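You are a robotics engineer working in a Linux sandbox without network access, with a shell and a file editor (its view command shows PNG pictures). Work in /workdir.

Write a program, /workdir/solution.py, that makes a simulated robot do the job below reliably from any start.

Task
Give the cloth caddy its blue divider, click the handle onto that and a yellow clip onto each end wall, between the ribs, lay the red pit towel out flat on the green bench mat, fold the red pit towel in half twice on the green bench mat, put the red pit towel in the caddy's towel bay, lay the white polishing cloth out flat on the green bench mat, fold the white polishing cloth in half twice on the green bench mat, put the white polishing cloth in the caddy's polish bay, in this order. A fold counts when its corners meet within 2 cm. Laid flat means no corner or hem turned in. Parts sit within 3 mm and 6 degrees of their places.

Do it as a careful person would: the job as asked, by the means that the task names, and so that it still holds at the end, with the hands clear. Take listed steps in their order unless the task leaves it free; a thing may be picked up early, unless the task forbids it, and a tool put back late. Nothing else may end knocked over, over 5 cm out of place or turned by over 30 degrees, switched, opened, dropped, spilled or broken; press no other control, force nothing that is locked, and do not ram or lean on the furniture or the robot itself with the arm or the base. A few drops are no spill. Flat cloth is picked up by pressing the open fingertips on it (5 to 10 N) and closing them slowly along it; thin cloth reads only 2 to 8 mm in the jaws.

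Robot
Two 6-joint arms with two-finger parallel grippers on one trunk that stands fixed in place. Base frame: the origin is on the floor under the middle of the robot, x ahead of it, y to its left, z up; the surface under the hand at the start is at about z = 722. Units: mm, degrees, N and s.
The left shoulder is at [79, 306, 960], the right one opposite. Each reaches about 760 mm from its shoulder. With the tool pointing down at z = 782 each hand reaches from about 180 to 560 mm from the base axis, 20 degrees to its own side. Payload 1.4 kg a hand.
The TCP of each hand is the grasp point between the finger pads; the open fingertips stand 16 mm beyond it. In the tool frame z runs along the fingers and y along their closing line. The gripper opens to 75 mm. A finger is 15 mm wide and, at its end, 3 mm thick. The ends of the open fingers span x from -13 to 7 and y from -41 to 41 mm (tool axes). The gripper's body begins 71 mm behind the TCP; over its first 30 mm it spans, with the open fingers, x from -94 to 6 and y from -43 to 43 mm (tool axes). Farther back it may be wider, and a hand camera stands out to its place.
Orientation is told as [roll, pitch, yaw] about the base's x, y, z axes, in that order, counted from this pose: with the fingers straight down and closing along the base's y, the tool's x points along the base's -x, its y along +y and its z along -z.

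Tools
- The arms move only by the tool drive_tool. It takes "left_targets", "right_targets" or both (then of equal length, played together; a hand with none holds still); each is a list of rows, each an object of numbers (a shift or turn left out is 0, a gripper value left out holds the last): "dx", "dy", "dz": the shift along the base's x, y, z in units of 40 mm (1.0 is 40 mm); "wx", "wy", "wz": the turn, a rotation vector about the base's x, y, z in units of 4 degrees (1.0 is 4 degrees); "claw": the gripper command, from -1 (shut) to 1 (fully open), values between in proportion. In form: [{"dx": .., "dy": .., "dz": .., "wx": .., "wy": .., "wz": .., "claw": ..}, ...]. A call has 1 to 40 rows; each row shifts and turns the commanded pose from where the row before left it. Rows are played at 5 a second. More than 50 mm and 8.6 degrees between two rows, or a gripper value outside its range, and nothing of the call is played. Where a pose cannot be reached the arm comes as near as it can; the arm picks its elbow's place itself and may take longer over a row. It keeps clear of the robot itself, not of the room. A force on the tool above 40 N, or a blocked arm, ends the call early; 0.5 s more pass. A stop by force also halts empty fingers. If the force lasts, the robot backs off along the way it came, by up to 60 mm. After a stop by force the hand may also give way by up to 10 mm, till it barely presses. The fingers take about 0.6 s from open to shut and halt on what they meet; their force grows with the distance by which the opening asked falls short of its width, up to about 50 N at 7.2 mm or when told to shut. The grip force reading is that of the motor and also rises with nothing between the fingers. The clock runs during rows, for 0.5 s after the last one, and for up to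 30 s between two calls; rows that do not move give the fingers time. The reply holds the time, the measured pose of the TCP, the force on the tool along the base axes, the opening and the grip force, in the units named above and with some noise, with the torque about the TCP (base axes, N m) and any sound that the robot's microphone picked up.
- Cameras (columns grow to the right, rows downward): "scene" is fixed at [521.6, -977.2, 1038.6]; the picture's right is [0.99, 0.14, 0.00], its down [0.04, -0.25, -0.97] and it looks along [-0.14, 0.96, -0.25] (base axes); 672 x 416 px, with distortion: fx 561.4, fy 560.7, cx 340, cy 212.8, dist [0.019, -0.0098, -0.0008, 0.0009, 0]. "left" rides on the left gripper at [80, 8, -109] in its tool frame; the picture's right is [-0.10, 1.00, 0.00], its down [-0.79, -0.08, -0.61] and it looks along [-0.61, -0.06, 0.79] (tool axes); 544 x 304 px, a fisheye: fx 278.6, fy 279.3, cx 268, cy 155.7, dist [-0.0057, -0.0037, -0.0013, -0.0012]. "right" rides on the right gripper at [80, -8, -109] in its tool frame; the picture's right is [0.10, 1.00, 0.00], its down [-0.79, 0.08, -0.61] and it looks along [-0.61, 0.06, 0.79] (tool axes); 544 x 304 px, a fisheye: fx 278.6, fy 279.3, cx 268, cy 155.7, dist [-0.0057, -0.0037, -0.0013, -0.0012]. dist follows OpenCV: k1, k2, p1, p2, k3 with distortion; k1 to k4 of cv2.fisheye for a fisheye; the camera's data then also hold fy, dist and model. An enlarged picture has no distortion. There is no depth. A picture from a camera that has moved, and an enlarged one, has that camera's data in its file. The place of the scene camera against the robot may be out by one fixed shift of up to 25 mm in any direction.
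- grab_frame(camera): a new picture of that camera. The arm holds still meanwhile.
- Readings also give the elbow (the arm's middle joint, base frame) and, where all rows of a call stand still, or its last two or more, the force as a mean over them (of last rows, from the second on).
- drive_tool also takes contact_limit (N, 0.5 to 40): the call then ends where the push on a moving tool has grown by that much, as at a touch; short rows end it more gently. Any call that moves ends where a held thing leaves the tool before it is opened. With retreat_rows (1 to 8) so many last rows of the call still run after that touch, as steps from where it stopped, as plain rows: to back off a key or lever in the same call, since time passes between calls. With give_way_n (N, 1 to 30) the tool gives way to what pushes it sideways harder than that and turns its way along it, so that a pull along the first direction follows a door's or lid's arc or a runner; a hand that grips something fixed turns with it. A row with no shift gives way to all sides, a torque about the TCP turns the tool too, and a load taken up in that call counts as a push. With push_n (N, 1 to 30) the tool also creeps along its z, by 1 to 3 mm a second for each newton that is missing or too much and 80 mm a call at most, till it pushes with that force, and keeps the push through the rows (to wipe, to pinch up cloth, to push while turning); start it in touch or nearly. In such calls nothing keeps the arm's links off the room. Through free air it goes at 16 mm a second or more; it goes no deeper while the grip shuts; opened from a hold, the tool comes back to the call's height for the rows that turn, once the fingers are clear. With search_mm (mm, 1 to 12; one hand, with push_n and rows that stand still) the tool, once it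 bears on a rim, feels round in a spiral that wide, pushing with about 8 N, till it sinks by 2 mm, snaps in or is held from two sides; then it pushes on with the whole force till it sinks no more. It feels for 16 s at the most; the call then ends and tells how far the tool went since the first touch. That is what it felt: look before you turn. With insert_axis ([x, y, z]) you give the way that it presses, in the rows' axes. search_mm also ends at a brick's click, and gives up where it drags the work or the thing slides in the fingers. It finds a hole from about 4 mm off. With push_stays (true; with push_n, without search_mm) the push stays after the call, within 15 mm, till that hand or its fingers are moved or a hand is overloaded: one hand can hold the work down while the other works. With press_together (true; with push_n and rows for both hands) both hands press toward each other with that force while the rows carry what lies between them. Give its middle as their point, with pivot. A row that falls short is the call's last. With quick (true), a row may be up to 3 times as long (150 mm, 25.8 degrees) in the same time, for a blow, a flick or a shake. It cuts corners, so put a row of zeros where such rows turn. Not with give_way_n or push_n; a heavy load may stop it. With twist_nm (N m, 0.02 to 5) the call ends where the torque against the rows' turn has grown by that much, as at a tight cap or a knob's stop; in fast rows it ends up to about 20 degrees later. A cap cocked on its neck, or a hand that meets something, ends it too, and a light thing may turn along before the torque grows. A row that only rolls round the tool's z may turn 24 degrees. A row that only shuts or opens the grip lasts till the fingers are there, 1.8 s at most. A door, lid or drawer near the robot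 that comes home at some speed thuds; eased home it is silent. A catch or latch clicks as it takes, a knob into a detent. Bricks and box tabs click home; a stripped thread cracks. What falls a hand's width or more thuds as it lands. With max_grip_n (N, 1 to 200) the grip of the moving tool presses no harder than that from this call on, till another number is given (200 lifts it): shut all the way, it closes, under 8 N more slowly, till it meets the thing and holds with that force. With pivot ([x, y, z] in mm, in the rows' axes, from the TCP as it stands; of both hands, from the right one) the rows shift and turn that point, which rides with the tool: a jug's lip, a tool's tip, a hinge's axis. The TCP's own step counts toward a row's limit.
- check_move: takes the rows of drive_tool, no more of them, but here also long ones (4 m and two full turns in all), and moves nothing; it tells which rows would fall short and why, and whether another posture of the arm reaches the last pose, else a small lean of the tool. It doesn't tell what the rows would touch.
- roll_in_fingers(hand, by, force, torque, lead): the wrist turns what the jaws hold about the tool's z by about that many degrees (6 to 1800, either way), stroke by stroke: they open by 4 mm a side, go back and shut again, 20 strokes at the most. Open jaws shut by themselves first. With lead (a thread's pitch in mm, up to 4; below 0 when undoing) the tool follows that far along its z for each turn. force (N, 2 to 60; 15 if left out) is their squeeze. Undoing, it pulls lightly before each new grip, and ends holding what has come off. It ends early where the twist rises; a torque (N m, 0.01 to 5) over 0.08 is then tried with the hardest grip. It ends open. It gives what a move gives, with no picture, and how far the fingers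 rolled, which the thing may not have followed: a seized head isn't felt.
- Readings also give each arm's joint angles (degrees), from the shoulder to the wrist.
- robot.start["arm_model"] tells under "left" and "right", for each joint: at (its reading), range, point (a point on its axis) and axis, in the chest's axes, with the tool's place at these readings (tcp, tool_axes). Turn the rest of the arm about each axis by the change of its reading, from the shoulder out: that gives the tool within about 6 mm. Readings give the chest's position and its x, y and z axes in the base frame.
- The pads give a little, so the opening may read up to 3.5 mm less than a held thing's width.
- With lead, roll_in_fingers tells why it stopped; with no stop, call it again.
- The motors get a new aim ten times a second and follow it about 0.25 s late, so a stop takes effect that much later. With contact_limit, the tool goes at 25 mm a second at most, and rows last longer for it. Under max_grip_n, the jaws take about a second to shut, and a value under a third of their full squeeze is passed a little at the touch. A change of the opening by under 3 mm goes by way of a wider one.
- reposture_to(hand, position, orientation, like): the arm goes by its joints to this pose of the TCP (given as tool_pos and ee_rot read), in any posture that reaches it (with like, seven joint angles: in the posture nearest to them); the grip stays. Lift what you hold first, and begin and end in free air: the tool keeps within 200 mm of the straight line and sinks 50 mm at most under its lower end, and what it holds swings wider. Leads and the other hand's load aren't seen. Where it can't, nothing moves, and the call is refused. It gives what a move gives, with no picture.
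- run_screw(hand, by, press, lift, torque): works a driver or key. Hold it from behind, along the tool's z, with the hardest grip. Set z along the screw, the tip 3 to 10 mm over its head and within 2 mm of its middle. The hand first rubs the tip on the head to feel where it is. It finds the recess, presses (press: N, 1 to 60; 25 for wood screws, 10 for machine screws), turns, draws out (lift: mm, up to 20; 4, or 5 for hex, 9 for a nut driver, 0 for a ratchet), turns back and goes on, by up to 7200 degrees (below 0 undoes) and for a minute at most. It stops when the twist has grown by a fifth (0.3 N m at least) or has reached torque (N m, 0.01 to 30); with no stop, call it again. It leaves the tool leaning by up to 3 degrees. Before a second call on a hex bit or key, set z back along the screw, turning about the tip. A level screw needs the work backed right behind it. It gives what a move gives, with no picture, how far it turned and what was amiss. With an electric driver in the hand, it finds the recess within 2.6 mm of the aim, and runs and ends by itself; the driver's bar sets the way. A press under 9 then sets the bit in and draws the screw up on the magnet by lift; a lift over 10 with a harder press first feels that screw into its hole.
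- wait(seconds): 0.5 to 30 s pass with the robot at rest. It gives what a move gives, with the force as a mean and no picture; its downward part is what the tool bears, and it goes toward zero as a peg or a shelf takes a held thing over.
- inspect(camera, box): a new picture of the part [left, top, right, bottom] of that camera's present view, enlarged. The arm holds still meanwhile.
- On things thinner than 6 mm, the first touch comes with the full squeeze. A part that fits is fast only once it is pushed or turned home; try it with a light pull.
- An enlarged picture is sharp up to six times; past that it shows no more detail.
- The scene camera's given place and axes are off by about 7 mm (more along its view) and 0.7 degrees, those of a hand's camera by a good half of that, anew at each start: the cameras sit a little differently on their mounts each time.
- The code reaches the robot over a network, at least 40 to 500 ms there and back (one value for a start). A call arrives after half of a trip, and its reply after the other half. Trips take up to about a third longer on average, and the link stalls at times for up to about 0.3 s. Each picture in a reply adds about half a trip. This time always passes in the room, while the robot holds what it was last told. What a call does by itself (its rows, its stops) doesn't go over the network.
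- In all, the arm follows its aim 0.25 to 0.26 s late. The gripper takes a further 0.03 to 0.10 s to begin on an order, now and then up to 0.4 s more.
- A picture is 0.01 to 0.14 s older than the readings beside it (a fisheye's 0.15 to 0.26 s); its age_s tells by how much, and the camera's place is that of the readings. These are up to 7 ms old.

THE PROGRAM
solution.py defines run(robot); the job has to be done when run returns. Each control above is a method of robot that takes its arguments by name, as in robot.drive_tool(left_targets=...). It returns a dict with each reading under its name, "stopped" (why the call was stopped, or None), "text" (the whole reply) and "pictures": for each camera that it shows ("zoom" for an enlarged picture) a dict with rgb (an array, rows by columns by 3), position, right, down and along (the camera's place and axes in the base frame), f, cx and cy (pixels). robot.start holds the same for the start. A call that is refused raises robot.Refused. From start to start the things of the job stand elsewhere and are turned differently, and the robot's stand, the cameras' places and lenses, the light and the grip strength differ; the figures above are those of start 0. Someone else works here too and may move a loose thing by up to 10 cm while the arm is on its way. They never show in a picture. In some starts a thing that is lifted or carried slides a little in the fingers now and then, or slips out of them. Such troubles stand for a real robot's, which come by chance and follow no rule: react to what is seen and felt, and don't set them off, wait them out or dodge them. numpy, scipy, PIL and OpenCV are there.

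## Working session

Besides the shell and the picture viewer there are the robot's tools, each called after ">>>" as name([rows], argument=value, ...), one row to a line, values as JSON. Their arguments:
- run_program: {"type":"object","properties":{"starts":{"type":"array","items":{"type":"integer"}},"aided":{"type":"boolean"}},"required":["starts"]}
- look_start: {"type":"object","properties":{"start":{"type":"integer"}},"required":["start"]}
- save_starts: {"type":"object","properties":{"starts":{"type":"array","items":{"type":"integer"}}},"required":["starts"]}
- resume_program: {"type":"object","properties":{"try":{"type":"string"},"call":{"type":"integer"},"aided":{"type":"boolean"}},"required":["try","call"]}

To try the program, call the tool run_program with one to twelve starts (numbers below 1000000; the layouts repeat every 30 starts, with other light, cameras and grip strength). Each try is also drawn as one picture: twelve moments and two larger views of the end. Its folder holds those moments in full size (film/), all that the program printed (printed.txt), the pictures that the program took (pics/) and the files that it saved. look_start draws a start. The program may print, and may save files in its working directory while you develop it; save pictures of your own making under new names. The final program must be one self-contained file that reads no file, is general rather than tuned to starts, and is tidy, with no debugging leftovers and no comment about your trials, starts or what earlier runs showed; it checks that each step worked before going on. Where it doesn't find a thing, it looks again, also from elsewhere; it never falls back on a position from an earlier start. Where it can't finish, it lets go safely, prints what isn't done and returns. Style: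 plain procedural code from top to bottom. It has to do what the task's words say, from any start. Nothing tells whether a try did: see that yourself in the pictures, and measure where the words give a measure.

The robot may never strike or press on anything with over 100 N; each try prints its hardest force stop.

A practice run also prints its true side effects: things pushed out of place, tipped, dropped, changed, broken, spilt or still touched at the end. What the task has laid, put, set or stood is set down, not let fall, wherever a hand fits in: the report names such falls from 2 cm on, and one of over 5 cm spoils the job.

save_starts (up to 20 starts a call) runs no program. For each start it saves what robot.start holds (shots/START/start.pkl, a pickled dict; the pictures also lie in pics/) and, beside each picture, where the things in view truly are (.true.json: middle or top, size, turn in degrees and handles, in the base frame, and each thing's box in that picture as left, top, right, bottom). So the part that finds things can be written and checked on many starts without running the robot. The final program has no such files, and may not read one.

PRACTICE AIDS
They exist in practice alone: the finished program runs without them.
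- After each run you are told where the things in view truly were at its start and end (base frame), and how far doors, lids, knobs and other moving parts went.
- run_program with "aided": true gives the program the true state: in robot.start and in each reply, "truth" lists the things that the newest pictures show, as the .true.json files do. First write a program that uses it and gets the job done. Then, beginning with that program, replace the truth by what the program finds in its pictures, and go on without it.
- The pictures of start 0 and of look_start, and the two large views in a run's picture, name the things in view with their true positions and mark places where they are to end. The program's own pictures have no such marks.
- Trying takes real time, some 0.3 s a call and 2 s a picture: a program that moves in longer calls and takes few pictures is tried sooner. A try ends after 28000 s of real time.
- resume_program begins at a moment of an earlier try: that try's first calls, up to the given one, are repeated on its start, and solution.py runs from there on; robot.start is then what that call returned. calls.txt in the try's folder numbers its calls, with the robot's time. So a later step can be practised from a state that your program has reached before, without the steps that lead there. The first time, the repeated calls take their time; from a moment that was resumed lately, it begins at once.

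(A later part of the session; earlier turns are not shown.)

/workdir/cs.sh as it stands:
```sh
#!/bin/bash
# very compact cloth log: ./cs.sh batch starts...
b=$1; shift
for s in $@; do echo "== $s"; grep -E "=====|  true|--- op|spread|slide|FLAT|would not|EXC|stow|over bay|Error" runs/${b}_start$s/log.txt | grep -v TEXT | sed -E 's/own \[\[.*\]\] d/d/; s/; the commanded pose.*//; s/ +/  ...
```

>>> run_program(starts=[60,61,62,63,66,67,68,70,71,114,85,89], aided=true)

```text
start 60: the program ran to its end; ended at 618 s after 206 calls; force stops 0; side effects: none; picture: runs/015_start60/film.png
truly, at the start (base frame, mm): blue divider middle [625.0, -100.0, 757.0], turned -90.0 degrees; carrying handle middle [335.0, 93.0, 736.0], turned -90.0 degrees; yellow label clip middle [412.0, 131.0, 735.0], turned -90.0 degrees; yellow label clip middle [426.0, 54.0, 735.0], turned 91.0 degrees; red pit towel middle [673.0, -449.0, 739.0], its own corners [[630.0, -424.0, 725.0], [612.0, -538.0, 728.0], [759.0, -400.0, 725.0], [642.0, -322.0, 726.0]], 40% lying open; green bench mat top [435.0, -175.0, 724.0], turned -90.0 degrees; caddy's towel bay top [549.0, 93.0, 726.0], turned -90.0 degrees; white polishing cloth middle [355.0, -444.0, 739.0], its own corners [[276.0, -385.0, 742.0], [272.0, -447.0, 736.0], [431.0, -481.0, 723.0], [404.0, -357.0, 723.0]], 25% lying open; caddy's polish bay top [371.0, 93.0, 726.0], turned -90.0 degrees; green club t-shirt middle [418.0, 356.0, 748.0], its own corners (two of the hem, then the upper outer ends) [[524.0, 305.0, 724.0], [429.0, 400.0, 724.0], [426.0, 369.0, 728.0], [461.0, 267.0, 723.0]], the middle of its top edge [352.0, 372.0, 726.0], 22% lying open; folded blue t-shirt middle [688.0, 364.0,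 753.0], turned -89.0 degrees; folded blue t-shirt middle [685.0, 367.0, 732.0], turned -91.0 degrees; cloth caddy middle [460.0, 93.0, 744.0], turned -90.0 degrees
truly, at the end (base frame, mm): blue divider middle [625.0, -100.0, 757.0], turned -90.0 degrees; carrying handle middle [311.0, 89.0, 736.0], turned -107.0 degrees; yellow label clip middle [412.0, 131.0, 735.0], turned -90.0 degrees; yellow label clip middle [426.0, 54.0, 735.0], turned 91.0 degrees; red pit towel middle [487.0, -178.0, 738.0], its own corners [[512.0, -33.0, 732.0], [511.0, -275.0, 727.0], [521.0, -290.0, 753.0], [501.0, -65.0, 763.0]], 37% lying open; green bench mat top [435.0, -175.0, 724.0], turned -90.0 degrees; caddy's towel bay top [549.0, 93.0, 726.0], turned -90.0 degrees; white polishing cloth middle [355.0, -444.0, 739.0], its own corners [[276.0, -385.0, 742.0], [272.0, -447.0, 736.0], [431.0, -481.0, 723.0], [404.0, -357.0, 723.0]], 25% lying open; caddy's polish bay top [371.0, 93.0, 726.0], turned -90.0 degrees; green club t-shirt middle [418.0, 356.0, 748.0], its own corners (two of the hem, then the upper outer ends) [[524.0, 305.0, 724.0], [429.0, 400.0, 724.0], [426.0, 369.0, 728.0], [461.0, 267.0, 723.0]], the middle of its top edge [352.0, 372.0, 726.0], 22% lying open; cloth caddy middle [460.0, 93.0, 744.0], turned -90.0 degrees

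start 61: the program ran to its end; ended at 322 s after 114 calls; force stops 1, the hardest at 40 N; side effects: none; picture: runs/015_start61/film.png
truly, at the start (base frame, mm): blue divider middle [575.0, -150.0, 757.0], turned -90.0 degrees; carrying handle middle [285.0, 43.0, 736.0], turned -90.0 degrees; yellow label clip middle [347.0, 64.0, 735.0], turned 147.0 degrees; yellow label clip middle [362.0, 5.0, 735.0], turned -90.0 degrees; red pit towel middle [607.0, -461.0, 740.0], its own corners [[580.0, -412.0, 726.0], [517.0, -519.0, 725.0], [729.0, -518.0, 727.0], [652.0, -340.0, 726.0]], 44% lying open; green bench mat top [385.0, -225.0, 724.0], turned -90.0 degrees; caddy's towel bay top [499.0, 43.0, 726.0], turned -90.0 degrees; white polishing cloth middle [372.0, -488.0, 737.0], its own corners [[312.0, -423.0, 723.0], [294.0, -476.0, 736.0], [440.0, -542.0, 723.0], [450.0, -437.0, 723.0]], 26% lying open; caddy's polish bay top [321.0, 43.0, 726.0], turned -90.0 degrees; cloth caddy middle [410.0, 43.0, 744.0], turned -90.0 degrees; green club t-shirt middle [368.0, 306.0, 748.0], its own corners (two of the hem, then the upper outer ends) [[474.0, 255.0, 724.0], [379.0, 350.0, 724.0], [376.0, 319.0, 728.0], [411.0, 217.0, 723.0]], the middle of its top edge [302.0, 322.0, 726.0], 22% lying open
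truly, at the end (base frame, mm): blue divider middle [575.0, -150.0, 757.0], turned -90.0 degrees; carrying handle middle [285.0, 43.0, 736.0], turned -90.0 degrees; yellow label clip middle [347.0, 64.0, 735.0], turned 147.0 degrees; yellow label clip middle [362.0, 5.0, 735.0], turned -90.0 degrees; red pit towel middle [607.0, -461.0, 740.0], its own corners [[580.0, -412.0, 726.0], [517.0, -519.0, 725.0], [729.0, -518.0, 727.0], [652.0, -340.0, 726.0]], 44% lying open; green bench mat top [385.0, -225.0, 724.0], turned -90.0 degrees; caddy's towel bay top [499.0, 43.0, 726.0], turned -90.0 degrees; white polishing cloth middle [392.0, -223.0, 729.0], its own corners [[520.0, -100.0, 725.0], [297.0, -98.0, 727.0], [287.0, -348.0, 734.0], [498.0, -357.0, 725.0]], 84% lying open; caddy's polish bay top [321.0, 43.0, 726.0], turned -90.0 degrees; green club t-shirt middle [368.0, 306.0, 748.0], its own corners (two of the hem, then the upper outer ends) [[474.0, 255.0, 724.0], [379.0, 350.0, 724.0], [376.0, 319.0, 728.0], [411.0, 217.0, 723.0]], the middle of its top edge [302.0, 322.0, 726.0], 22% lying open; cloth caddy middle [410.0, 43.0, 744.0], turned -90.0 degrees; folded blue t-shirt middle [638.0, 314.0, 753.0], turned -89.0 degrees; folded blue t-shirt middle [635.0, 317.0, 732.0], turned -91.0 degrees

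start 62: the program ran to its end; ended at 651 s after 228 calls; force stops 2, the hardest at 42 N; side effects: none; picture: runs/015_start62/film.png
truly, at the start (base frame, mm): blue divider middle [625.0, -100.0, 757.0], turned -90.0 degrees; carrying handle middle [360.0, 104.0, 736.0], turned -96.0 degrees; yellow label clip middle [412.0, 131.0, 735.0], turned -90.0 degrees; yellow label clip middle [412.0, 55.0, 735.0], turned -90.0 degrees; red pit towel middle [631.0, -401.0, 735.0], its own corners [[546.0, -362.0, 725.0], [526.0, -452.0, 729.0], [730.0, -437.0, 725.0], [709.0, -269.0, 727.0]], 54% lying open; green bench mat top [435.0, -175.0, 724.0], turned -90.0 degrees; caddy's towel bay top [549.0, 93.0, 726.0], turned -90.0 degrees; white polishing cloth middle [337.0, -420.0, 741.0], its own corners [[248.0, -371.0, 738.0], [260.0, -432.0, 737.0], [400.0, -450.0, 723.0], [383.0, -341.0, 723.0]], 24% lying open; caddy's polish bay top [371.0, 93.0, 726.0], turned -90.0 degrees; green club t-shirt middle [418.0, 356.0, 748.0], its own corners (two of the hem, then the upper outer ends) [[524.0, 305.0, 724.0], [429.0, 400.0, 724.0], [426.0, 369.0, 728.0], [461.0, 267.0, 723.0]], the middle of its top edge [352.0, 372.0, 726.0], 22% lying open; folded blue t-shirt middle [688.0, 364.0, 753.0], turned -89.0 degrees; folded blue t-shirt middle [685.0, 367.0, 732.0], turned -91.0 degrees; cloth caddy middle [460.0, 93.0, 744.0], turned -90.0 degrees
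truly, at the end (base frame, mm): blue divider middle [625.0, -100.0, 757.0], turned -90.0 degrees; carrying handle middle [358.0, 110.0, 736.0], turned -97.0 degrees; yellow label clip middle [411.0, 136.0, 735.0], turned -91.0 degrees; yellow label clip middle [410.0, 60.0, 735.0], turned -91.0 degrees; red pit towel middle [534.0, 117.0, 747.0], its own corners [[520.0, 159.0, 728.0], [517.0, 133.0, 728.0], [612.0, 150.0, 731.0], [605.0, 140.0, 736.0]], 26% lying open; green bench mat top [435.0, -175.0, 724.0], turned -90.0 degrees; caddy's towel bay top [547.0, 96.0, 726.0], turned -91.0 degrees; white polishing cloth middle [354.0, -169.0, 732.0], its own corners [[319.0, -89.0, 740.0], [364.0, -75.0, 741.0], [494.0, -227.0, 727.0], [322.0, -307.0, 735.0]], 49% lying open; caddy's polish bay top [369.0, 99.0, 726.0], turned -91.0 degrees; green club t-shirt middle [418.0, 356.0, 748.0], its own corners (two of the hem, then the upper outer ends) [[524.0, 305.0, 724.0], [429.0, 400.0, 724.0], [426.0, 369.0, 728.0], [461.0, 267.0, 723.0]], the middle of its top edge [352.0, 372.0, 726.0], 22% lying open; cloth caddy middle [458.0, 97.0, 744.0], turned -91.0 degrees

start 63: the program ran to its end; ended at 697 s after 222 calls; force stops 0; side effects: none; picture: runs/015_start63/film.png
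truly, at the start (base frame, mm): blue divider middle [575.0, -150.0, 757.0], turned -90.0 degrees; carrying handle middle [285.0, 43.0, 736.0], turned -90.0 degrees; yellow label clip middle [362.0, 81.0, 735.0], turned -90.0 degrees; yellow label clip middle [377.0, -8.0, 735.0], turned -49.0 degrees; red pit towel middle [543.0, -477.0, 737.0], its own corners [[452.0, -440.0, 725.0], [441.0, -527.0, 730.0], [644.0, -511.0, 725.0], [623.0, -349.0, 727.0]], 52% lying open; green bench mat top [385.0, -225.0, 724.0], turned -90.0 degrees; caddy's towel bay top [499.0, 43.0, 726.0], turned -90.0 degrees; white polishing cloth middle [321.0, -480.0, 740.0], its own corners [[242.0, -424.0, 723.0], [245.0, -488.0, 739.0], [408.0, -521.0, 723.0], [393.0, -417.0, 741.0]], 27% lying open; caddy's polish bay top [321.0, 43.0, 726.0], turned -90.0 degrees; cloth caddy middle [410.0, 43.0, 744.0], turned -90.0 degrees; green club t-shirt middle [367.0, 307.0, 748.0], its own corners (two of the hem, then the upper outer ends) [[474.0, 255.0, 724.0], [379.0, 350.0, 724.0], [376.0, 319.0, 728.0], [411.0, 218.0, 723.0]], the middle of its top edge [301.0, 322.0, 726.0], 22% lying open
truly, at the end (base frame, mm): blue divider middle [575.0, -150.0, 757.0], turned -90.0 degrees; carrying handle middle [285.0, 43.0, 736.0], turned -90.0 degrees; yellow label clip middle [369.0, 108.0, 735.0], turned -99.0 degrees; yellow label clip middle [380.0, -23.0, 735.0], turned -33.0 degrees; red pit towel middle [493.0, 54.0, 743.0], its own corners [[443.0, -12.0, 757.0], [436.0, -12.0, 743.0], [450.0, 6.0, 729.0], [445.0, 10.0, 732.0]], 25% lying open; green bench mat top [385.0, -225.0, 724.0], turned -90.0 degrees; caddy's towel bay top [499.0, 43.0, 726.0], turned -90.0 degrees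; white polishing cloth middle [334.0, 14.0, 742.0], its own corners [[401.0, 54.0, 737.0], [385.0, 43.0, 733.0], [392.0, 31.0, 727.0], [379.0, 46.0, 733.0]], 18% lying open; caddy's polish bay top [321.0, 43.0, 726.0], turned -90.0 degrees; cloth caddy middle [410.0, 43.0, 744.0], turned -90.0 degrees; green club t-shirt middle [367.0, 307.0, 748.0], its own corners (two of the hem, then the upper outer ends) [[474.0, 255.0, 724.0], [379.0, 350.0, 724.0], [376.0, 319.0, 728.0], [411.0, 218.0, 723.0]], the middle of its top edge [301.0, 322.0, 726.0], 22% lying open; folded blue t-shirt middle [638.0, 314.0, 753.0], turned -89.0 degrees; folded blue t-shirt middle [635.0, 318.0, 732.0], turned -91.0 degrees

start 66: the program ran to its end; ended at 248 s after 105 calls; force stops 0; side effects: pit towel is still touched; picture: runs/015_start66/film.png
truly, at the start (base frame, mm): blue divider middle [625.0, -150.0, 757.0], turned -90.0 degrees; carrying handle middle [352.0, 33.0, 736.0], turned -176.0 degrees; yellow label clip middle [412.0, 81.0, 735.0], turned -90.0 degrees; yellow label clip middle [412.0, 5.0, 735.0], turned -90.0 degrees; red pit towel middle [655.0, -497.0, 740.0], its own corners [[598.0, -468.0, 726.0], [591.0, -585.0, 728.0], [740.0, -446.0, 725.0], [619.0, -374.0, 726.0]], 38% lying open; green bench mat top [435.0, -225.0, 724.0], turned -90.0 degrees; caddy's towel bay top [549.0, 43.0, 726.0], turned -90.0 degrees; white polishing cloth middle [399.0, -492.0, 739.0], its own corners [[295.0, -451.0, 733.0], [331.0, -494.0, 743.0], [452.0, -508.0, 724.0], [461.0, -413.0, 736.0]], 24% lying open; caddy's polish bay top [371.0, 43.0, 726.0], turned -90.0 degrees; green club t-shirt middle [417.0, 307.0, 748.0], its own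 corners (two of the hem, then the upper outer ends) [[524.0, 255.0, 724.0], [429.0, 350.0, 724.0], [426.0, 319.0, 728.0], [461.0, 218.0, 723.0]], the middle of its top edge [351.0, 322.0, 726.0], 22% lying open; folded blue t-shirt middle [688.0, 314.0, 753.0], turned -89.0 degrees; folded blue t-shirt middle [685.0, 318.0, 732.0], turned -91.0 degrees; cloth caddy middle [460.0, 43.0, 744.0], turned -90.0 degrees
truly, at the end (base frame, mm): blue divider middle [625.0, -150.0, 757.0], turned -90.0 degrees; carrying handle middle [352.0, 33.0, 736.0], turned -176.0 degrees; yellow label clip middle [412.0, 81.0, 735.0], turned -90.0 degrees; yellow label clip middle [412.0, 5.0, 735.0], turned -90.0 degrees; red pit towel middle [292.0, 269.0, 776.0], its own corners [[397.0, 250.0, 759.0], [215.0, 147.0, 685.0], [408.0, 245.0, 764.0], [268.0, 353.0, 933.0]], 35% lying open; green bench mat top [435.0, -225.0, 724.0], turned -90.0 degrees; caddy's towel bay top [549.0, 43.0, 726.0], turned -90.0 degrees; white polishing cloth middle [399.0, -492.0, 739.0], its own corners [[294.0, -451.0, 733.0], [331.0, -494.0, 743.0], [452.0, -507.0, 723.0], [447.0, -407.0, 737.0]], 23% lying open; caddy's polish bay top [371.0, 43.0, 726.0], turned -90.0 degrees; green club t-shirt middle [417.0, 308.0, 748.0], its own corners (two of the hem, then the upper outer ends) [[524.0, 255.0, 724.0], [429.0, 350.0, 724.0], [426.0, 319.0, 728.0], [461.0, 218.0, 723.0]], the middle of its top edge [351.0, 323.0, 726.0], 22% lying open; cloth caddy middle [460.0, 43.0, 744.0], turned -90.0 degrees

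start 67: the program ran to its end; ended at 267 s after 125 calls; force stops 0; side effects: none; picture: runs/015_start67/film.png
truly, at the start (base frame, mm): blue divider middle [575.0, -100.0, 757.0], turned -90.0 degrees; carrying handle middle [288.0, 76.0, 736.0], turned -16.0 degrees; yellow label clip middle [363.0, 91.0, 735.0], turned -122.0 degrees; yellow label clip middle [368.0, 32.0, 735.0], turned -1.0 degrees; red pit towel middle [593.0, -452.0, 738.0], its own corners [[523.0, -432.0, 725.0], [518.0, -536.0, 731.0], [710.0, -531.0, 726.0], [622.0, -299.0, 726.0]], 51% lying open; green bench mat top [385.0, -175.0, 724.0], turned -90.0 degrees; caddy's towel bay top [499.0, 93.0, 726.0], turned -90.0 degrees; white polishing cloth middle [303.0, -438.0, 738.0], its own corners [[223.0, -394.0, 727.0], [225.0, -476.0, 737.0], [374.0, -443.0, 723.0], [337.0, -344.0, 723.0]], 27% lying open; caddy's polish bay top [321.0, 93.0, 726.0], turned -90.0 degrees; green club t-shirt middle [368.0, 356.0, 748.0], its own corners (two of the hem, then the upper outer ends) [[474.0, 305.0, 724.0], [379.0, 400.0, 724.0], [376.0, 369.0, 728.0], [411.0, 267.0, 723.0]], the middle of its top edge [302.0, 372.0, 726.0], 22% lying open; folded blue t-shirt middle [638.0, 364.0, 753.0], turned -89.0 degrees; folded blue t-shirt middle [635.0, 367.0, 732.0], turned -91.0 degrees; cloth caddy middle [410.0, 93.0, 744.0], turned -90.0 degrees
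truly, at the end (base frame, mm): blue divider middle [575.0, -100.0, 757.0], turned -90.0 degrees; carrying handle middle [288.0, 76.0, 736.0], turned -16.0 degrees; yellow label clip middle [363.0, 91.0, 735.0], turned -122.0 degrees; yellow label clip middle [368.0, 32.0, 735.0], turned -1.0 degrees; red pit towel middle [593.0, -452.0, 738.0], its own corners [[523.0, -432.0, 725.0], [518.0, -536.0, 731.0], [710.0, -531.0, 726.0], [622.0, -299.0, 726.0]], 51% lying open; green bench mat top [385.0, -175.0, 724.0], turned -90.0 degrees; caddy's towel bay top [499.0, 93.0, 726.0], turned -90.0 degrees; white polishing cloth middle [414.0, -180.0, 733.0], its own corners [[329.0, -295.0, 725.0], [504.0, -281.0, 727.0], [483.0, -182.0, 729.0], [277.0, -125.0, 732.0]], 58% lying open; caddy's polish bay top [321.0, 93.0, 726.0], turned -90.0 degrees; green club t-shirt middle [368.0, 356.0, 748.0], its own corners (two of the hem, then the upper outer ends) [[474.0, 305.0, 724.0], [379.0, 400.0, 724.0], [376.0, 369.0, 728.0], [411.0, 267.0, 723.0]], the middle of its top edge [302.0, 372.0, 726.0], 22% lying open; cloth caddy middle [410.0, 93.0, 744.0], turned -90.0 degrees; folded blue t-shirt middle [638.0, 364.0, 753.0], turned -89.0 degrees; folded blue t-shirt middle [635.0, 367.0, 732.0], turned -91.0 degrees

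start 68: the program ran to its end; ended at 559 s after 211 calls; force stops 0; side effects: none; picture: runs/015_start68/film.png
truly, at the start (base frame, mm): blue divider middle [625.0, -100.0, 757.0], turned -90.0 degrees; carrying handle middle [326.0, 102.0, 736.0], turned -132.0 degrees; yellow label clip middle [445.0, 120.0, 735.0], turned 1.0 degrees; yellow label clip middle [429.0, 57.0, 735.0], turned -141.0 degrees; red pit towel middle [643.0, -384.0, 739.0], its own corners [[559.0, -367.0, 725.0], [568.0, -465.0, 727.0], [742.0, -366.0, 725.0], [659.0, -233.0, 727.0]], 49% lying open; green bench mat top [435.0, -175.0, 724.0], turned -90.0 degrees; caddy's towel bay top [549.0, 93.0, 726.0], turned -90.0 degrees; white polishing cloth middle [357.0, -440.0, 739.0], its own corners [[278.0, -388.0, 725.0], [279.0, -447.0, 742.0], [429.0, -476.0, 723.0], [417.0, -370.0, 723.0]], 26% lying open; caddy's polish bay top [371.0, 93.0, 726.0], turned -90.0 degrees; green club t-shirt middle [418.0, 356.0, 748.0], its own corners (two of the hem, then the upper outer ends) [[524.0, 305.0, 724.0], [429.0, 400.0, 724.0], [426.0, 369.0, 728.0], [461.0, 267.0, 723.0]], the middle of its top edge [352.0, 372.0, 726.0], 22% lying open; folded blue t-shirt middle [688.0, 364.0, 753.0], turned -89.0 degrees; folded blue t-shirt middle [685.0, 367.0, 732.0], turned -91.0 degrees; cloth caddy middle [460.0, 93.0, 744.0], turned -90.0 degrees
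truly, at the end (base frame, mm): blue divider middle [625.0, -100.0, 757.0], turned -90.0 degrees; carrying handle middle [326.0, 102.0, 736.0], turned -132.0 degrees; yellow label clip middle [445.0, 120.0, 735.0], turned 1.0 degrees; yellow label clip middle [429.0, 57.0, 735.0], turned -141.0 degrees; red pit towel middle [565.0, 109.0, 744.0], its own corners [[495.0, 70.0, 729.0], [514.0, 121.0, 729.0], [513.0, 160.0, 729.0], [521.0, 36.0, 729.0]], 29% lying open; green bench mat top [435.0, -175.0, 724.0], turned -90.0 degrees; caddy's towel bay top [549.0, 93.0, 726.0], turned -90.0 degrees; white polishing cloth middle [351.0, 69.0, 744.0], its own corners [[385.0, 119.0, 727.0], [408.0, 98.0, 737.0], [390.0, 60.0, 727.0], [388.0, 105.0, 727.0]], 19% lying open; caddy's polish bay top [371.0, 93.0, 726.0], turned -90.0 degrees; cloth caddy middle [460.0, 93.0, 744.0], turned -90.0 degrees; green club t-shirt middle [418.0, 356.0, 748.0], its own corners (two of the hem, then the upper outer ends) [[524.0, 305.0, 724.0], [429.0, 400.0, 724.0], [426.0, 369.0, 728.0], [461.0, 267.0, 723.0]], the middle of its top edge [352.0, 372.0, 726.0], 22% lying open; folded blue t-shirt middle [688.0, 364.0, 753.0], turned -89.0 degrees

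start 70: the program ran to its end; ended at 420 s after 169 calls; force stops 0; side effects: none; picture: runs/015_start70/film.png
truly, at the start (base frame, mm): blue divider middle [625.0, -150.0, 757.0], turned -90.0 degrees; carrying handle middle [335.0, 43.0, 736.0], turned -90.0 degrees; yellow label clip middle [400.0, 38.0, 735.0], turned 175.0 degrees; yellow label clip middle [397.0, -13.0, 735.0], turned 123.0 degrees; red pit towel middle [610.0, -511.0, 739.0], its own corners [[532.0, -491.0, 725.0], [528.0, -587.0, 731.0], [708.0, -521.0, 725.0], [645.0, -365.0, 726.0]], 46% lying open; green bench mat top [435.0, -225.0, 724.0], turned -90.0 degrees; caddy's towel bay top [549.0, 43.0, 726.0], turned -90.0 degrees; white polishing cloth middle [364.0, -480.0, 740.0], its own corners [[276.0, -434.0, 737.0], [281.0, -496.0, 737.0], [442.0, -506.0, 723.0], [418.0, -391.0, 723.0]], 27% lying open; caddy's polish bay top [371.0, 43.0, 726.0], turned -90.0 degrees; green club t-shirt middle [418.0, 306.0, 748.0], its own corners (two of the hem, then the upper outer ends) [[524.0, 255.0, 724.0], [429.0, 350.0, 724.0], [426.0, 319.0, 728.0], [461.0, 217.0, 723.0]], the middle of its top edge [352.0, 322.0, 726.0], 22% lying open; folded blue t-shirt middle [688.0, 314.0, 753.0], turned -89.0 degrees; folded blue t-shirt middle [685.0, 317.0, 732.0], turned -91.0 degrees; cloth caddy middle [460.0, 43.0, 744.0], turned -90.0 degrees
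truly, at the end (base frame, mm): blue divider middle [625.0, -150.0, 757.0], turned -90.0 degrees; carrying handle middle [335.0, 43.0, 736.0], turned -90.0 degrees; yellow label clip middle [395.0, 85.0, 731.0], turned -147.0 degrees; yellow label clip middle [402.0, -16.0, 731.0], turned 135.0 degrees; red pit towel middle [559.0, 43.0, 738.0], its own corners [[485.0, -14.0, 729.0], [505.0, -35.0, 729.0], [491.0, 45.0, 731.0], [479.0, 1.0, 731.0]], 29% lying open; green bench mat top [435.0, -225.0, 724.0], turned -90.0 degrees; caddy's towel bay top [549.0, 43.0, 726.0], turned -90.0 degrees; white polishing cloth middle [392.0, -4.0, 748.0], its own corners [[500.0, -56.0, 746.0], [442.0, 54.0, 744.0], [413.0, 57.0, 752.0], [421.0, 57.0, 729.0]], 26% lying open; caddy's polish bay top [371.0, 43.0, 726.0], turned -90.0 degrees; cloth caddy middle [460.0, 43.0, 744.0], turned -90.0 degrees; green club t-shirt middle [418.0, 306.0, 748.0], its own corners (two of the hem, then the upper outer ends) [[524.0, 255.0, 724.0], [429.0, 350.0, 724.0], [426.0, 319.0, 728.0], [461.0, 217.0, 723.0]], the middle of its top edge [352.0, 322.0, 726.0], 22% lying open; folded blue t-shirt middle [688.0, 314.0, 753.0], turned -89.0 degrees; folded blue t-shirt middle [685.0, 317.0, 732.0], turned -91.0 degrees

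start 71: the program ran to its end; ended at 723 s after 249 calls; force stops 0; side effects: none; picture: runs/015_start71/film.png
truly, at the start (base frame, mm): blue divider middle [625.0, -150.0, 757.0], turned -90.0 degrees; carrying handle middle [365.0, 57.0, 736.0], turned -88.0 degrees; yellow label clip middle [412.0, 81.0, 735.0], turned -90.0 degrees; yellow label clip middle [412.0, 5.0, 735.0], turned -90.0 degrees; red pit towel middle [630.0, -479.0, 735.0], its own corners [[547.0, -435.0, 725.0], [519.0, -520.0, 731.0], [719.0, -505.0, 725.0], [717.0, -349.0, 725.0]], 54% lying open; green bench mat top [435.0, -225.0, 724.0], turned -90.0 degrees; caddy's towel bay top [549.0, 43.0, 726.0], turned -90.0 degrees; white polishing cloth middle [400.0, -476.0, 739.0], its own corners [[331.0, -419.0, 735.0], [319.0, -478.0, 739.0], [472.0, -505.0, 723.0], [443.0, -386.0, 725.0]], 25% lying open; caddy's polish bay top [371.0, 43.0, 726.0], turned -90.0 degrees; green club t-shirt middle [417.0, 307.0, 748.0], its own corners (two of the hem, then the upper outer ends) [[524.0, 255.0, 724.0], [429.0, 350.0, 724.0], [426.0, 319.0, 728.0], [461.0, 218.0, 723.0]], the middle of its top edge [351.0, 322.0, 726.0], 22% lying open; folded blue t-shirt middle [688.0, 314.0, 753.0], turned -89.0 degrees; folded blue t-shirt middle [685.0, 318.0, 732.0], turned -91.0 degrees; cloth caddy middle [460.0, 43.0, 744.0], turned -90.0 degrees
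truly, at the end (base frame, mm): blue divider middle [625.0, -150.0, 757.0], turned -90.0 degrees; carrying handle middle [365.0, 58.0, 736.0], turned -88.0 degrees; yellow label clip middle [413.0, 82.0, 735.0], turned -90.0 degrees; yellow label clip middle [400.0, 6.0, 731.0], turned -90.0 degrees; red pit towel middle [630.0, -479.0, 735.0], its own corners [[547.0, -435.0, 725.0], [519.0, -520.0, 731.0], [719.0, -505.0, 725.0], [717.0, -349.0, 725.0]], 54% lying open; green bench mat top [435.0, -225.0, 724.0], turned -90.0 degrees; caddy's towel bay top [549.0, 44.0, 726.0], turned -90.0 degrees; white polishing cloth middle [372.0, -217.0, 730.0], its own corners [[416.0, -349.0, 734.0], [434.0, -343.0, 729.0], [434.0, -86.0, 730.0], [421.0, -105.0, 735.0]], 48% lying open; caddy's polish bay top [371.0, 44.0, 726.0], turned -90.0 degrees; green club t-shirt middle [417.0, 307.0, 748.0], its own corners (two of the hem, then the upper outer ends) [[524.0, 255.0, 724.0], [429.0, 350.0, 724.0], [426.0, 319.0, 728.0], [461.0, 218.0, 723.0]], the middle of its top edge [351.0, 322.0, 726.0], 22% lying open; cloth caddy middle [460.0, 44.0, 744.0], turned -90.0 degrees

start 114: the program ran to its end; ended at 578 s after 212 calls; force stops 0; side effects: none; picture: runs/015_start114/film.png
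truly, at the start (base frame, mm): blue divider middle [675.0, -100.0, 757.0], turned -90.0 degrees; carrying handle middle [385.0, 93.0, 736.0], turned -90.0 degrees; yellow label clip middle [462.0, 131.0, 735.0], turned -90.0 degrees; yellow label clip middle [467.0, 35.0, 735.0], turned -94.0 degrees; red pit towel middle [667.0, -427.0, 736.0], its own corners [[593.0, -379.0, 725.0], [561.0, -463.0, 725.0], [775.0, -454.0, 725.0], [749.0, -298.0, 727.0]], 51% lying open; green bench mat top [485.0, -175.0, 724.0], turned -90.0 degrees; caddy's towel bay top [599.0, 93.0, 726.0], turned -90.0 degrees; white polishing cloth middle [436.0, -417.0, 739.0], its own corners [[342.0, -370.0, 736.0], [352.0, -425.0, 737.0], [510.0, -450.0, 723.0], [478.0, -325.0, 726.0]], 27% lying open; caddy's polish bay top [421.0, 93.0, 726.0], turned -90.0 degrees; green club t-shirt middle [468.0, 356.0, 748.0], its own corners (two of the hem, then the upper outer ends) [[574.0, 305.0, 724.0], [479.0, 400.0, 724.0], [476.0, 369.0, 728.0], [511.0, 267.0, 723.0]], the middle of its top edge [402.0, 372.0, 726.0], 22% lying open; cloth caddy middle [510.0, 93.0, 744.0], turned -90.0 degrees
truly, at the end (base frame, mm): blue divider middle [675.0, -100.0, 757.0], turned -90.0 degrees; carrying handle middle [385.0, 92.0, 736.0], turned -90.0 degrees; yellow label clip middle [462.0, 131.0, 735.0], turned -90.0 degrees; yellow label clip middle [467.0, 35.0, 735.0], turned -94.0 degrees; red pit towel middle [603.0, 116.0, 746.0], its own corners [[597.0, 41.0, 729.0], [569.0, 66.0, 729.0], [553.0, 122.0, 728.0], [574.0, 31.0, 744.0]], 27% lying open; green bench mat top [485.0, -175.0, 724.0], turned -90.0 degrees; caddy's towel bay top [599.0, 93.0, 726.0], turned -90.0 degrees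; white polishing cloth middle [479.0, 88.0, 750.0], its own corners [[481.0, 46.0, 746.0], [512.0, 73.0, 729.0], [480.0, 70.0, 727.0], [539.0, 25.0, 727.0]], 23% lying open; caddy's polish bay top [421.0, 93.0, 726.0], turned -90.0 degrees; cloth caddy middle [510.0, 93.0, 744.0], turned -90.0 degrees; green club t-shirt middle [468.0, 356.0, 748.0], its own corners (two of the hem, then the upper outer ends) [[574.0, 305.0, 724.0], [479.0, 400.0, 724.0], [476.0, 369.0, 728.0], [511.0, 267.0, 723.0]], the middle of its top edge [402.0, 372.0, 726.0], 22% lying open; folded blue t-shirt middle [738.0, 364.0, 753.0], turned -89.0 degrees; folded blue t-shirt middle [735.0, 367.0, 732.0], turned -91.0 degrees

start 85: the program ran to its end; ended at 688 s after 240 calls; force stops 0; side effects: none; picture: runs/015_start85/film.png
truly, at the start (base frame, mm): blue divider middle [625.0, -200.0, 757.0], turned -90.0 degrees; carrying handle middle [346.0, -19.0, 736.0], turned -2.0 degrees; yellow label clip middle [412.0, 31.0, 735.0], turned -90.0 degrees; yellow label clip middle [412.0, -45.0, 735.0], turned -90.0 degrees; red pit towel middle [622.0, -510.0, 738.0], its own corners [[530.0, -505.0, 725.0], [543.0, -595.0, 731.0], [728.0, -509.0, 726.0], [676.0, -386.0, 726.0]], 47% lying open; green bench mat top [435.0, -275.0, 724.0], turned -90.0 degrees; caddy's towel bay top [549.0, -7.0, 726.0], turned -90.0 degrees; white polishing cloth middle [358.0, -521.0, 739.0], its own corners [[279.0, -474.0, 723.0], [274.0, -537.0, 733.0], [444.0, -552.0, 723.0], [451.0, -475.0, 735.0]], 25% lying open; caddy's polish bay top [371.0, -7.0, 726.0], turned -90.0 degrees; green club t-shirt middle [418.0, 256.0, 748.0], its own corners (two of the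 hem, then the upper outer ends) [[524.0, 205.0, 724.0], [429.0, 300.0, 724.0], [426.0, 269.0, 728.0], [461.0, 167.0, 723.0]], the middle of its top edge [352.0, 272.0, 726.0], 22% lying open; folded blue t-shirt middle [688.0, 264.0, 753.0], turned -89.0 degrees; folded blue t-shirt middle [685.0, 267.0, 732.0], turned -91.0 degrees; cloth caddy middle [460.0, -7.0, 744.0], turned -90.0 degrees
truly, at the end (base frame, mm): blue divider middle [625.0, -200.0, 757.0], turned -90.0 degrees; carrying handle middle [337.0, 6.0, 736.0], turned 37.0 degrees; yellow label clip middle [413.0, 33.0, 735.0], turned -90.0 degrees; yellow label clip middle [423.0, -47.0, 731.0], turned -90.0 degrees; red pit towel middle [622.0, -510.0, 738.0], its own corners [[530.0, -505.0, 725.0], [543.0, -595.0, 731.0], [728.0, -509.0, 726.0], [676.0, -386.0, 726.0]], 47% lying open; green bench mat top [435.0, -275.0, 724.0], turned -90.0 degrees; caddy's towel bay top [549.0, -7.0, 726.0], turned -90.0 degrees; white polishing cloth middle [376.0, -35.0, 747.0], its own corners [[431.0, 16.0, 740.0], [430.0, -124.0, 741.0], [436.0, 21.0, 745.0], [412.0, 13.0, 727.0]], 27% lying open; caddy's polish bay top [371.0, -7.0, 726.0], turned -90.0 degrees; cloth caddy middle [460.0, -7.0, 744.0], turned -90.0 degrees; green club t-shirt middle [418.0, 256.0, 748.0], its own corners (two of the hem, then the upper outer ends) [[524.0, 205.0, 724.0], [429.0, 300.0, 724.0], [426.0, 269.0, 728.0], [461.0, 167.0, 723.0]], the middle of its top edge [352.0, 272.0, 726.0], 22% lying open; folded blue t-shirt middle [688.0, 264.0, 753.0], turned -89.0 degrees

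start 89: the program ran to its end; ended at 698 s after 249 calls; force stops 1, the hardest at 40 N; side effects: none; picture: runs/015_start89/film.png
truly, at the start (base frame, mm): blue divider middle [675.0, -150.0, 757.0], turned -90.0 degrees; carrying handle middle [372.0, 44.0, 736.0], turned -93.0 degrees; yellow label clip middle [462.0, 81.0, 735.0], turned -90.0 degrees; yellow label clip middle [462.0, 5.0, 735.0], turned -90.0 degrees; red pit towel middle [635.0, -517.0, 739.0], its own corners [[559.0, -485.0, 725.0], [549.0, -585.0, 730.0], [740.0, -541.0, 725.0], [686.0, -377.0, 727.0]], 46% lying open; green bench mat top [485.0, -225.0, 724.0], turned -90.0 degrees; caddy's towel bay top [599.0, 43.0, 726.0], turned -90.0 degrees; white polishing cloth middle [416.0, -490.0, 740.0], its own corners [[330.0, -437.0, 746.0], [343.0, -491.0, 742.0], [487.0, -530.0, 723.0], [467.0, -404.0, 723.0]], 25% lying open; caddy's polish bay top [421.0, 43.0, 726.0], turned -90.0 degrees; green club t-shirt middle [468.0, 306.0, 748.0], its own corners (two of the hem, then the upper outer ends) [[574.0, 255.0, 724.0], [479.0, 350.0, 724.0], [476.0, 319.0, 728.0], [511.0, 217.0, 723.0]], the middle of its top edge [402.0, 322.0, 726.0], 22% lying open; folded blue t-shirt middle [738.0, 314.0, 753.0], turned -89.0 degrees; folded blue t-shirt middle [735.0, 317.0, 732.0], turned -91.0 degrees; cloth caddy middle [510.0, 43.0, 744.0], turned -90.0 degrees
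truly, at the end (base frame, mm): blue divider middle [675.0, -150.0, 757.0], turned -90.0 degrees; carrying handle middle [366.0, 44.0, 736.0], turned -94.0 degrees; yellow label clip middle [456.0, 80.0, 735.0], turned -90.0 degrees; yellow label clip middle [456.0, 4.0, 735.0], turned -92.0 degrees; red pit towel middle [372.0, -222.0, 747.0], its own corners [[427.0, -220.0, 741.0], [422.0, -236.0, 754.0], [441.0, -243.0, 727.0], [441.0, -197.0, 727.0]], 22% lying open; green bench mat top [485.0, -225.0, 724.0], turned -90.0 degrees; caddy's towel bay top [593.0, 41.0, 726.0], turned -90.0 degrees; white polishing cloth middle [425.0, 57.0, 744.0], its own corners [[350.0, 15.0, 746.0], [362.0, 19.0, 748.0], [380.0, 13.0, 732.0], [364.0, 45.0, 777.0]], 21% lying open; caddy's polish bay top [415.0, 42.0, 726.0], turned -90.0 degrees; green club t-shirt middle [468.0, 306.0, 748.0], its own corners (two of the hem, then the upper outer ends) [[574.0, 255.0, 724.0], [479.0, 350.0, 724.0], [476.0, 319.0, 728.0], [511.0, 217.0, 723.0]], the middle of its top edge [402.0, 322.0, 726.0], 22% lying open; cloth caddy middle [504.0, 42.0, 744.0], turned -90.0 degrees
```

```bash
cd /workdir && cp -r src src_015 && sed -i 's/spread|slide|FLAT|would not/spread|tidy|FLAT|would not/; s/(op|spread|slide|FLAT|stow)/(op|spread|tidy|FLAT|stow)/' cs.sh && ./cs.sh 015 60 61 62 63 66 67
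```

```text
== 60

30  0.4 top 770 d [115,201,140,102,131,218] | op 40 0 2 1
37  0.93 top 748 d [200,255,250,217,268,371] | op 60 0 2 1 | spread 243.7 65.7 away True 165
44  0.89 top 740 d [259,216,256,196,330,329] | op 43 13 2 1 | tidy [ 7.1 33.5 6.7 22.0] 1 68.56 54.25
48  0.72 top 750 d [258,165,256,150,303,299] | tidy back [10 80 9.3 65.5]
52  0.85 top 743 d [252,197,256,210,329,321] | op 43 13 2 -1 | tidy [ 6.3 36 8.2 28.2] 3 60.09 40.89
56  0.78 top 752 d [252,197,256,210,328,322] | tidy back [12.5 55.4 15 52.4]
60  0.82 top 751 d [258,197,237,254,322,343] | op 43 13 2 -1 | spread 242.54 47.04 away False 89
67  0.94 top 741 d [255,249,259,225,343,355] | op 43 13 0 1 | tidy [ 7.4 24.4 5.2 12.2] 1 54.09 38.36
71  0.89 top 751 d [257,215,259,223,340,335] | tidy back [ 8.1 38.4 2.3 30.4]
75  0.95 top 741 d [255,235,259,254,359,350] | op 40 0 2 -1 | tidy [ 5.5 16.5 4 8.9] 3 30 32.0
79  0.96 top 740 d [253,239,259,255,359,352] | tidy back [ 5.4 15 5.1 8.9]
83  0.97 top 741 d [257,244,257,257,355,362] | op 43 13 2 -1 | tidy [ 3.2 6.3 3.9 14.2] 3 37.72 39.92
87  0.99 top 739 d [256,247,259,258,362,358] | tidy back [ 1.8 10.5 5.1 7.1]
91  1 top 735 d [258,255,257,257,359,367] | FLAT
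91 ===== fold 256.6 72 60 28 drape
113  0.52 top 745 d [256,8,259,25,248,267]
113 ===== fold2 311.8
126  0.29 top 753 d [29,50,28,8,21,22] | op 43 13 0 1 | spread 110.49 47.63 away False 97
135  0.3 top 754 d [24,37,34,7,28,27] | op 40 0 0 1 | spread 117.62 44.29 away False 88
143  0.31 top 754 d [34,38,44,12,45,43] | op 60 0 0 1
153  0.29 top 768 d [42,51,96,42,54,74] | op 43 13 0 1 | spread 166.62 37.61 away False 116
161  0.28 top 773 d [43,59,133,33,102,73] | op 60 0 2 1 | spread 153.39 65.62 away True 106
169  0.31 top 766 d [124,51,157,25,139,134] | op 60 0 2 1
178  0.27 top 778 d [67,67,138,14,126,75] | op 60 0 2 -1 | spread 234.47 57.18 away True 143
188  0.3 top 765 d [122,74,185,11,189,121] | op 40 0 2 -1 | spread 226.71 34.96 away False 106
197  0.43 top 767 d [225,46,185,50,218,200] | op 60 0 2 -1 | spread 235.99 58.23 away True 91
206  0.37 top 765 d [242,18,225,33,257,210]
== 61

28  0.26 top 764 d [55,160,105,138,174,160] | op 60 0 0 1
35  0.31 top 765 d [20,220,139,175,233,174] | op 43 13 2 -1 | spread 190.3 28.32 away False 94
47  0.37 top 762 d [18,234,170,203,246,204] | op 60 0 2 -1 | spread 173.79 43.22 away False 85
56  0.36 top 765 d [23,246,141,204,260,204] | op 43 13 2 -1
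64  0.4 top 767 d [120,220,140,179,279,188] | op 40 0 0 1 | spread 217.1 36.83 away False 155
73  0.58 top 752 d [106,247,142,251,292,261] | op 43 13 2 -1 | spread 230.73 44.57 away True 99
81  0.88 top 744 d [212,254,209,252,329,330] | op 43 13 2 -1 | tidy [ 9.3 28.7 7 31.6] 3 65.56 22.88
85  0.81 top 757 d [194,253,201,255,324,318] | tidy back [ 9 54.8 10.5 52.0]
89  0.93 top 740 d [240,254,239,249,349,345] | op 40 0 2 -1 | tidy [ 6.4 15.9 5.9 16.9] 1 40.44 22.78
93  0.86 top 748 d [209,255,234,248,342,327] | tidy back [ 8.2 43.6 11.1 33.0]
97  0.92 top 740 d [243,248,236,248,347,342] | op 43 13 2 1 | tidy [ 9.8 15.2 9.4 23.8] 3 53.14 30.45
101  0.83 top 746 d [218,248,200,257,332,322] | tidy back [14 39.3 12.4 54.2]
105  0.89 top 744 d [243,248,224,251,345,338] | op 40 0 2 -1 | spread 242.42 44.98 away False 89
112  0.84 top 750 d [223,250,211,257,340,327]
112 the white polishing cloth would not lie flat
114  0.84 top 750 d [223,250,211,257,340,327]
== 62

30  0.54 top 769 d [92,204,169,187,198,258] | op 60 0 0 1
37  0.67 top 759 d [133,255,214,186,214,313] | op 60 0 2 -1 | spread 191 59.76 away True 165
45  0.85 top 754 d [254,233,239,206,323,336] | op 43 13 2 -1 | spread 230.33 44.15 away False 86
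52  0.92 top 747 d [256,232,257,233,341,350] | op 40 0 2 1 | tidy [ 6 27 7.8 21.3] 1 58.2 37.3
56  0.85 top 752 d [258,221,257,198,328,335] | tidy back [ 9.1 50.8 8.6 40.1]
60  0.94 top 744 d [255,239,257,247,355,350] | op 40 0 2 -1 | tidy [ 6.9 15 6 11.4] 3 33.21 37.18
64  0.98 top 738 d [255,246,257,253,358,356] | tidy back [ 6 10.5 4 6.9]
68  1 top 736 d [258,253,255,257,359,364] | FLAT
68 ===== fold 185.4 56 76 28 drape
82  0.51 top 741 d [258,12,257,6,257,258]
82 ===== fold2 227.2
95  0.28 top 756 d [29,43,7,11,18,37]
96 ===== stow 268.4 real crease 58 -6 46 0 0.5 | stow 6.35 left [-0 -1 0.0] 118.61
101 over bay open 0.18 top 958 d [17,171,8,153,157,168] | stowed open 0.26 top 793 d [25,96,11,87,92,89]
110  0.24 top 789 d [62,141,110,138,171,153] | op 43 13 0 1
117  0.57 top 756 d [155,126,187,167,187,257] | op 40 0 2 1 | spread 226.49 38.35 away True 122
130  0.68 top 756 d [256,86,228,209,229,307] | op 43 13 0 1 | spread 231.66 47.5 away False 99
137  0.95 top 743 d [249,237,253,229,345,340] | op 40 0 2 1 | tidy [ 4.3 15.8 2.8 9.5] 1 40.25 36.19
141  1 top 734 d [257,252,254,248,357,358] | FLAT
141 ===== fold 399.9 56 60 20 drape
159  0.51 top 740 d [255,14,255,5,253,257]
159 ===== fold2 436.8
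174  0.31 top 760 d [78,81,16,161,153,86] | op 43 13 0 1 | spread 93.86 43.42 away False -164
184  0.46 top 761 d [145,134,86,216,144,218] | op 60 0 0 1 | spread 249.66 34.27 away False 36
197  0.43 top 758 d [140,168,230,191,45,246] | op 60 0 0 1 | spread 150.94 57.1 away True 37
210  0.35 top 763 d [125,141,221,197,25,213] | op 60 0 2 -1
218  0.28 top 777 d [17,39,207,181,55,181] | op 60 0 0 1 | spread 201.35 47.52 away False 169
228  0.49 top 762 d [47,200,189,218,222,235]
== 63

28  0.27 top 783 d [64,166,105,151,192,164] | op 60 0 0 1
35  0.54 top 767 d [152,252,121,219,292,247] | op 43 13 2 -1 | spread 235.87 47.89 away True 74
45  0.92 top 749 d [223,254,217,250,340,329] | op 43 13 2 1 | tidy [10 23.9 3.2 31.8] 3 65.92 5.41
51  0.79 top 750 d [192,253,192,250,324,309] | tidy back [10 58.2 3.8 62.1]
57  0.98 top 735 d [252,247,249,251,362,344] | op 60 0 0 1 | tidy [4.8 9.6 8.4 7.5] 1 30.39 28.16
63  0.99 top 735 d [253,250,249,250,362,346] | tidy back [ 5.9 11.1 5.5 7.9]
69  0.99 top 734 d [253,250,249,252,362,347] | op 40 0 2 1 | tidy [5.3 9.7 7.2 7.0] 2 30 27.85
75  0.99 top 733 d [250,254,250,254,364,350] | FLAT
75 ===== fold 203.1 56 60 20 over
87  0.51 top 735 d [8,257,10,258,265,250]
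87 ===== fold2 238.0
94  0.27 top 746 d [21,2,3,24,23,5]
95 ===== stow 258.8 trial mid 25 -6 56 0 0.5 | stow 0 right [0 1 0.0] 71.38
100 over bay open 0.13 top 940 d [3,4,4,11,8,8]
104  0.22 top 762 d [6,9,9,22,16,17]
104 ===== stow 283.3 trial crease 58 -6 46 1 -1 | stow 0 right [ 0.2 -1 0.0] 86.31
109 over bay open 0.1 top 938 d [10,22,5,34,30,27]
113  0.24 top 754 d [10,13,5,3,3,8]
113 ===== stow 308.3 real mid 25 -6 56 0 0.5 | stow 3 left [0 1 0.0] 73.18
119 over bay open 0.13 top 945 d [3,6,9,3,6,3] | stowed open 0.18 top 769 d [18,13,19,23,23,6]
126  0.52 top 772 d [90,203,163,189,201,254] | op 40 0 2 -1
133  0.74 top 757 d [126,255,227,245,268,331] | op 60 0 2 -1 | spread 236.25 54.48 away False 91
142  0.68 top 751 d [109,250,235,248,154,348] | op 60 0 2 1 | spread 193.48 66.28 away True 150
153  0.72 top 751 d [142,214,241,227,233,333] | op 40 0 0 1 | spread 186.23 30.98 away False 180
161  0.92 top 749 d [248,244,214,254,344,334] | op 60 0 0 1 | tidy [16.9 16.7 12.9 22.0] 1 41.76 20.58
165  0.92 top 746 d [248,241,215,254,345,332] | tidy back [15.2 17.3 8.7 27.3]
169  0.93 top 746 d [257,247,228,254,356,341] | op 40 0 2 1 | tidy [11.2 15.4 7.8 23.5] 3 52.55 21.54
173  0.85 top 753 d [218,247,213,256,334,328] | tidy back [14.9 40.9 5.7 45.6]
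177  0.93 top 746 d [250,247,241,255,359,342] | op 43 13 0 1 | tidy [13 16.1 4.4 19.1] 0 35.78 44.86
181  0.97 top 742 d [257,255,243,257,361,355] | tidy back [11.4 12.4 12.1 14.0]
187  0.99 top 735 d [252,257,253,259,359,362] | FLAT
187 ===== fold 566.8 56 76 28 drape
198  0.53 top 743 d [26,257,9,258,266,249]
198 ===== fold2 611.1
211  0.28 top 766 d [12,23,36,11,25,19]
212 ===== stow 663 real mid 25 -6 56 1 -1 | stow 4.02 right [-0 -1 0.0] 89.86
217 over bay open 0.15 top 950 d [6,19,8,13,14,15] | stowed open 0.25 top 764 d [7,22,6,22,19,23]
== 66

30  0.38 top 776 d [117,203,140,96,143,212] | op 43 13 2 -1
37  0.92 top 746 d [198,253,251,210,275,358] | op 40 0 2 -1 | spread 242.74 45.23 away True 166
44  0.89 top 750 d [259,211,247,241,332,345] | op 60 0 2 1 | tidy [11.9 23.1 8.4 24.4] 3 54.1 35.04
48  0.88 top 747 d [259,216,252,224,335,339] | tidy back [ 5.5 30.4 6.9 31.2]
52  1 top 730 d [260,256,253,257,362,362] | FLAT
52 ===== fold 122.2 72 60 28 drape
68  0.54 top 740 d [259,13,258,33,253,265] | op 43 13 0 1 | spread 238.13 48.89 away False 64
76  0.5 top 754 d [258,10,257,38,252,264] | op 40 0 2 -1 | spread 231.47 43.81 away True 84
105 EXC ee_cloth |  raise RuntimeError(f"the {cloth['name']} was not found") | RuntimeError: the red pit towel was not found |  raise RuntimeError(f"the {cloth['name']} was not found") | RuntimeError: the red pit towel was not found
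== 67

30  0.27 top 772 d [82,152,105,124,158,173] | op 43 13 0 1
39  0.51 top 769 d [151,107,185,175,150,269] | op 60 0 2 1 | spread 255.69 43.92 away False 95
51  0.4 top 761 d [245,245,178,173,5,304] | op 60 0 0 1 | spread 205.16 53.84 away True 53
60  0.72 top 755 d [139,217,215,218,263,292] | op 60 0 2 1 | spread 187.35 60.8 away True -175
75  0.63 top 759 d [160,131,207,200,193,288] | op 43 13 0 1
81  0.63 top 759 d [160,131,207,200,193,288] | op 43 13 0 1 | spread 210.36 45.26 away True 177
93  0.58 top 763 d [175,101,213,177,191,275] | op 43 13 2 1
105  0.58 top 763 d [175,101,213,177,191,275] | op 40 0 0 1
111  0.58 top 763 d [175,101,213,177,191,275] | op 60 0 2 1
117  0.58 top 763 d [175,101,213,177,191,275] | op 40 0 2 -1
123  0.58 top 763 d [175,101,213,177,191,275]
123 the white polishing cloth would not lie flat
125  0.58 top 763 d [175,101,213,177,191,275]
```

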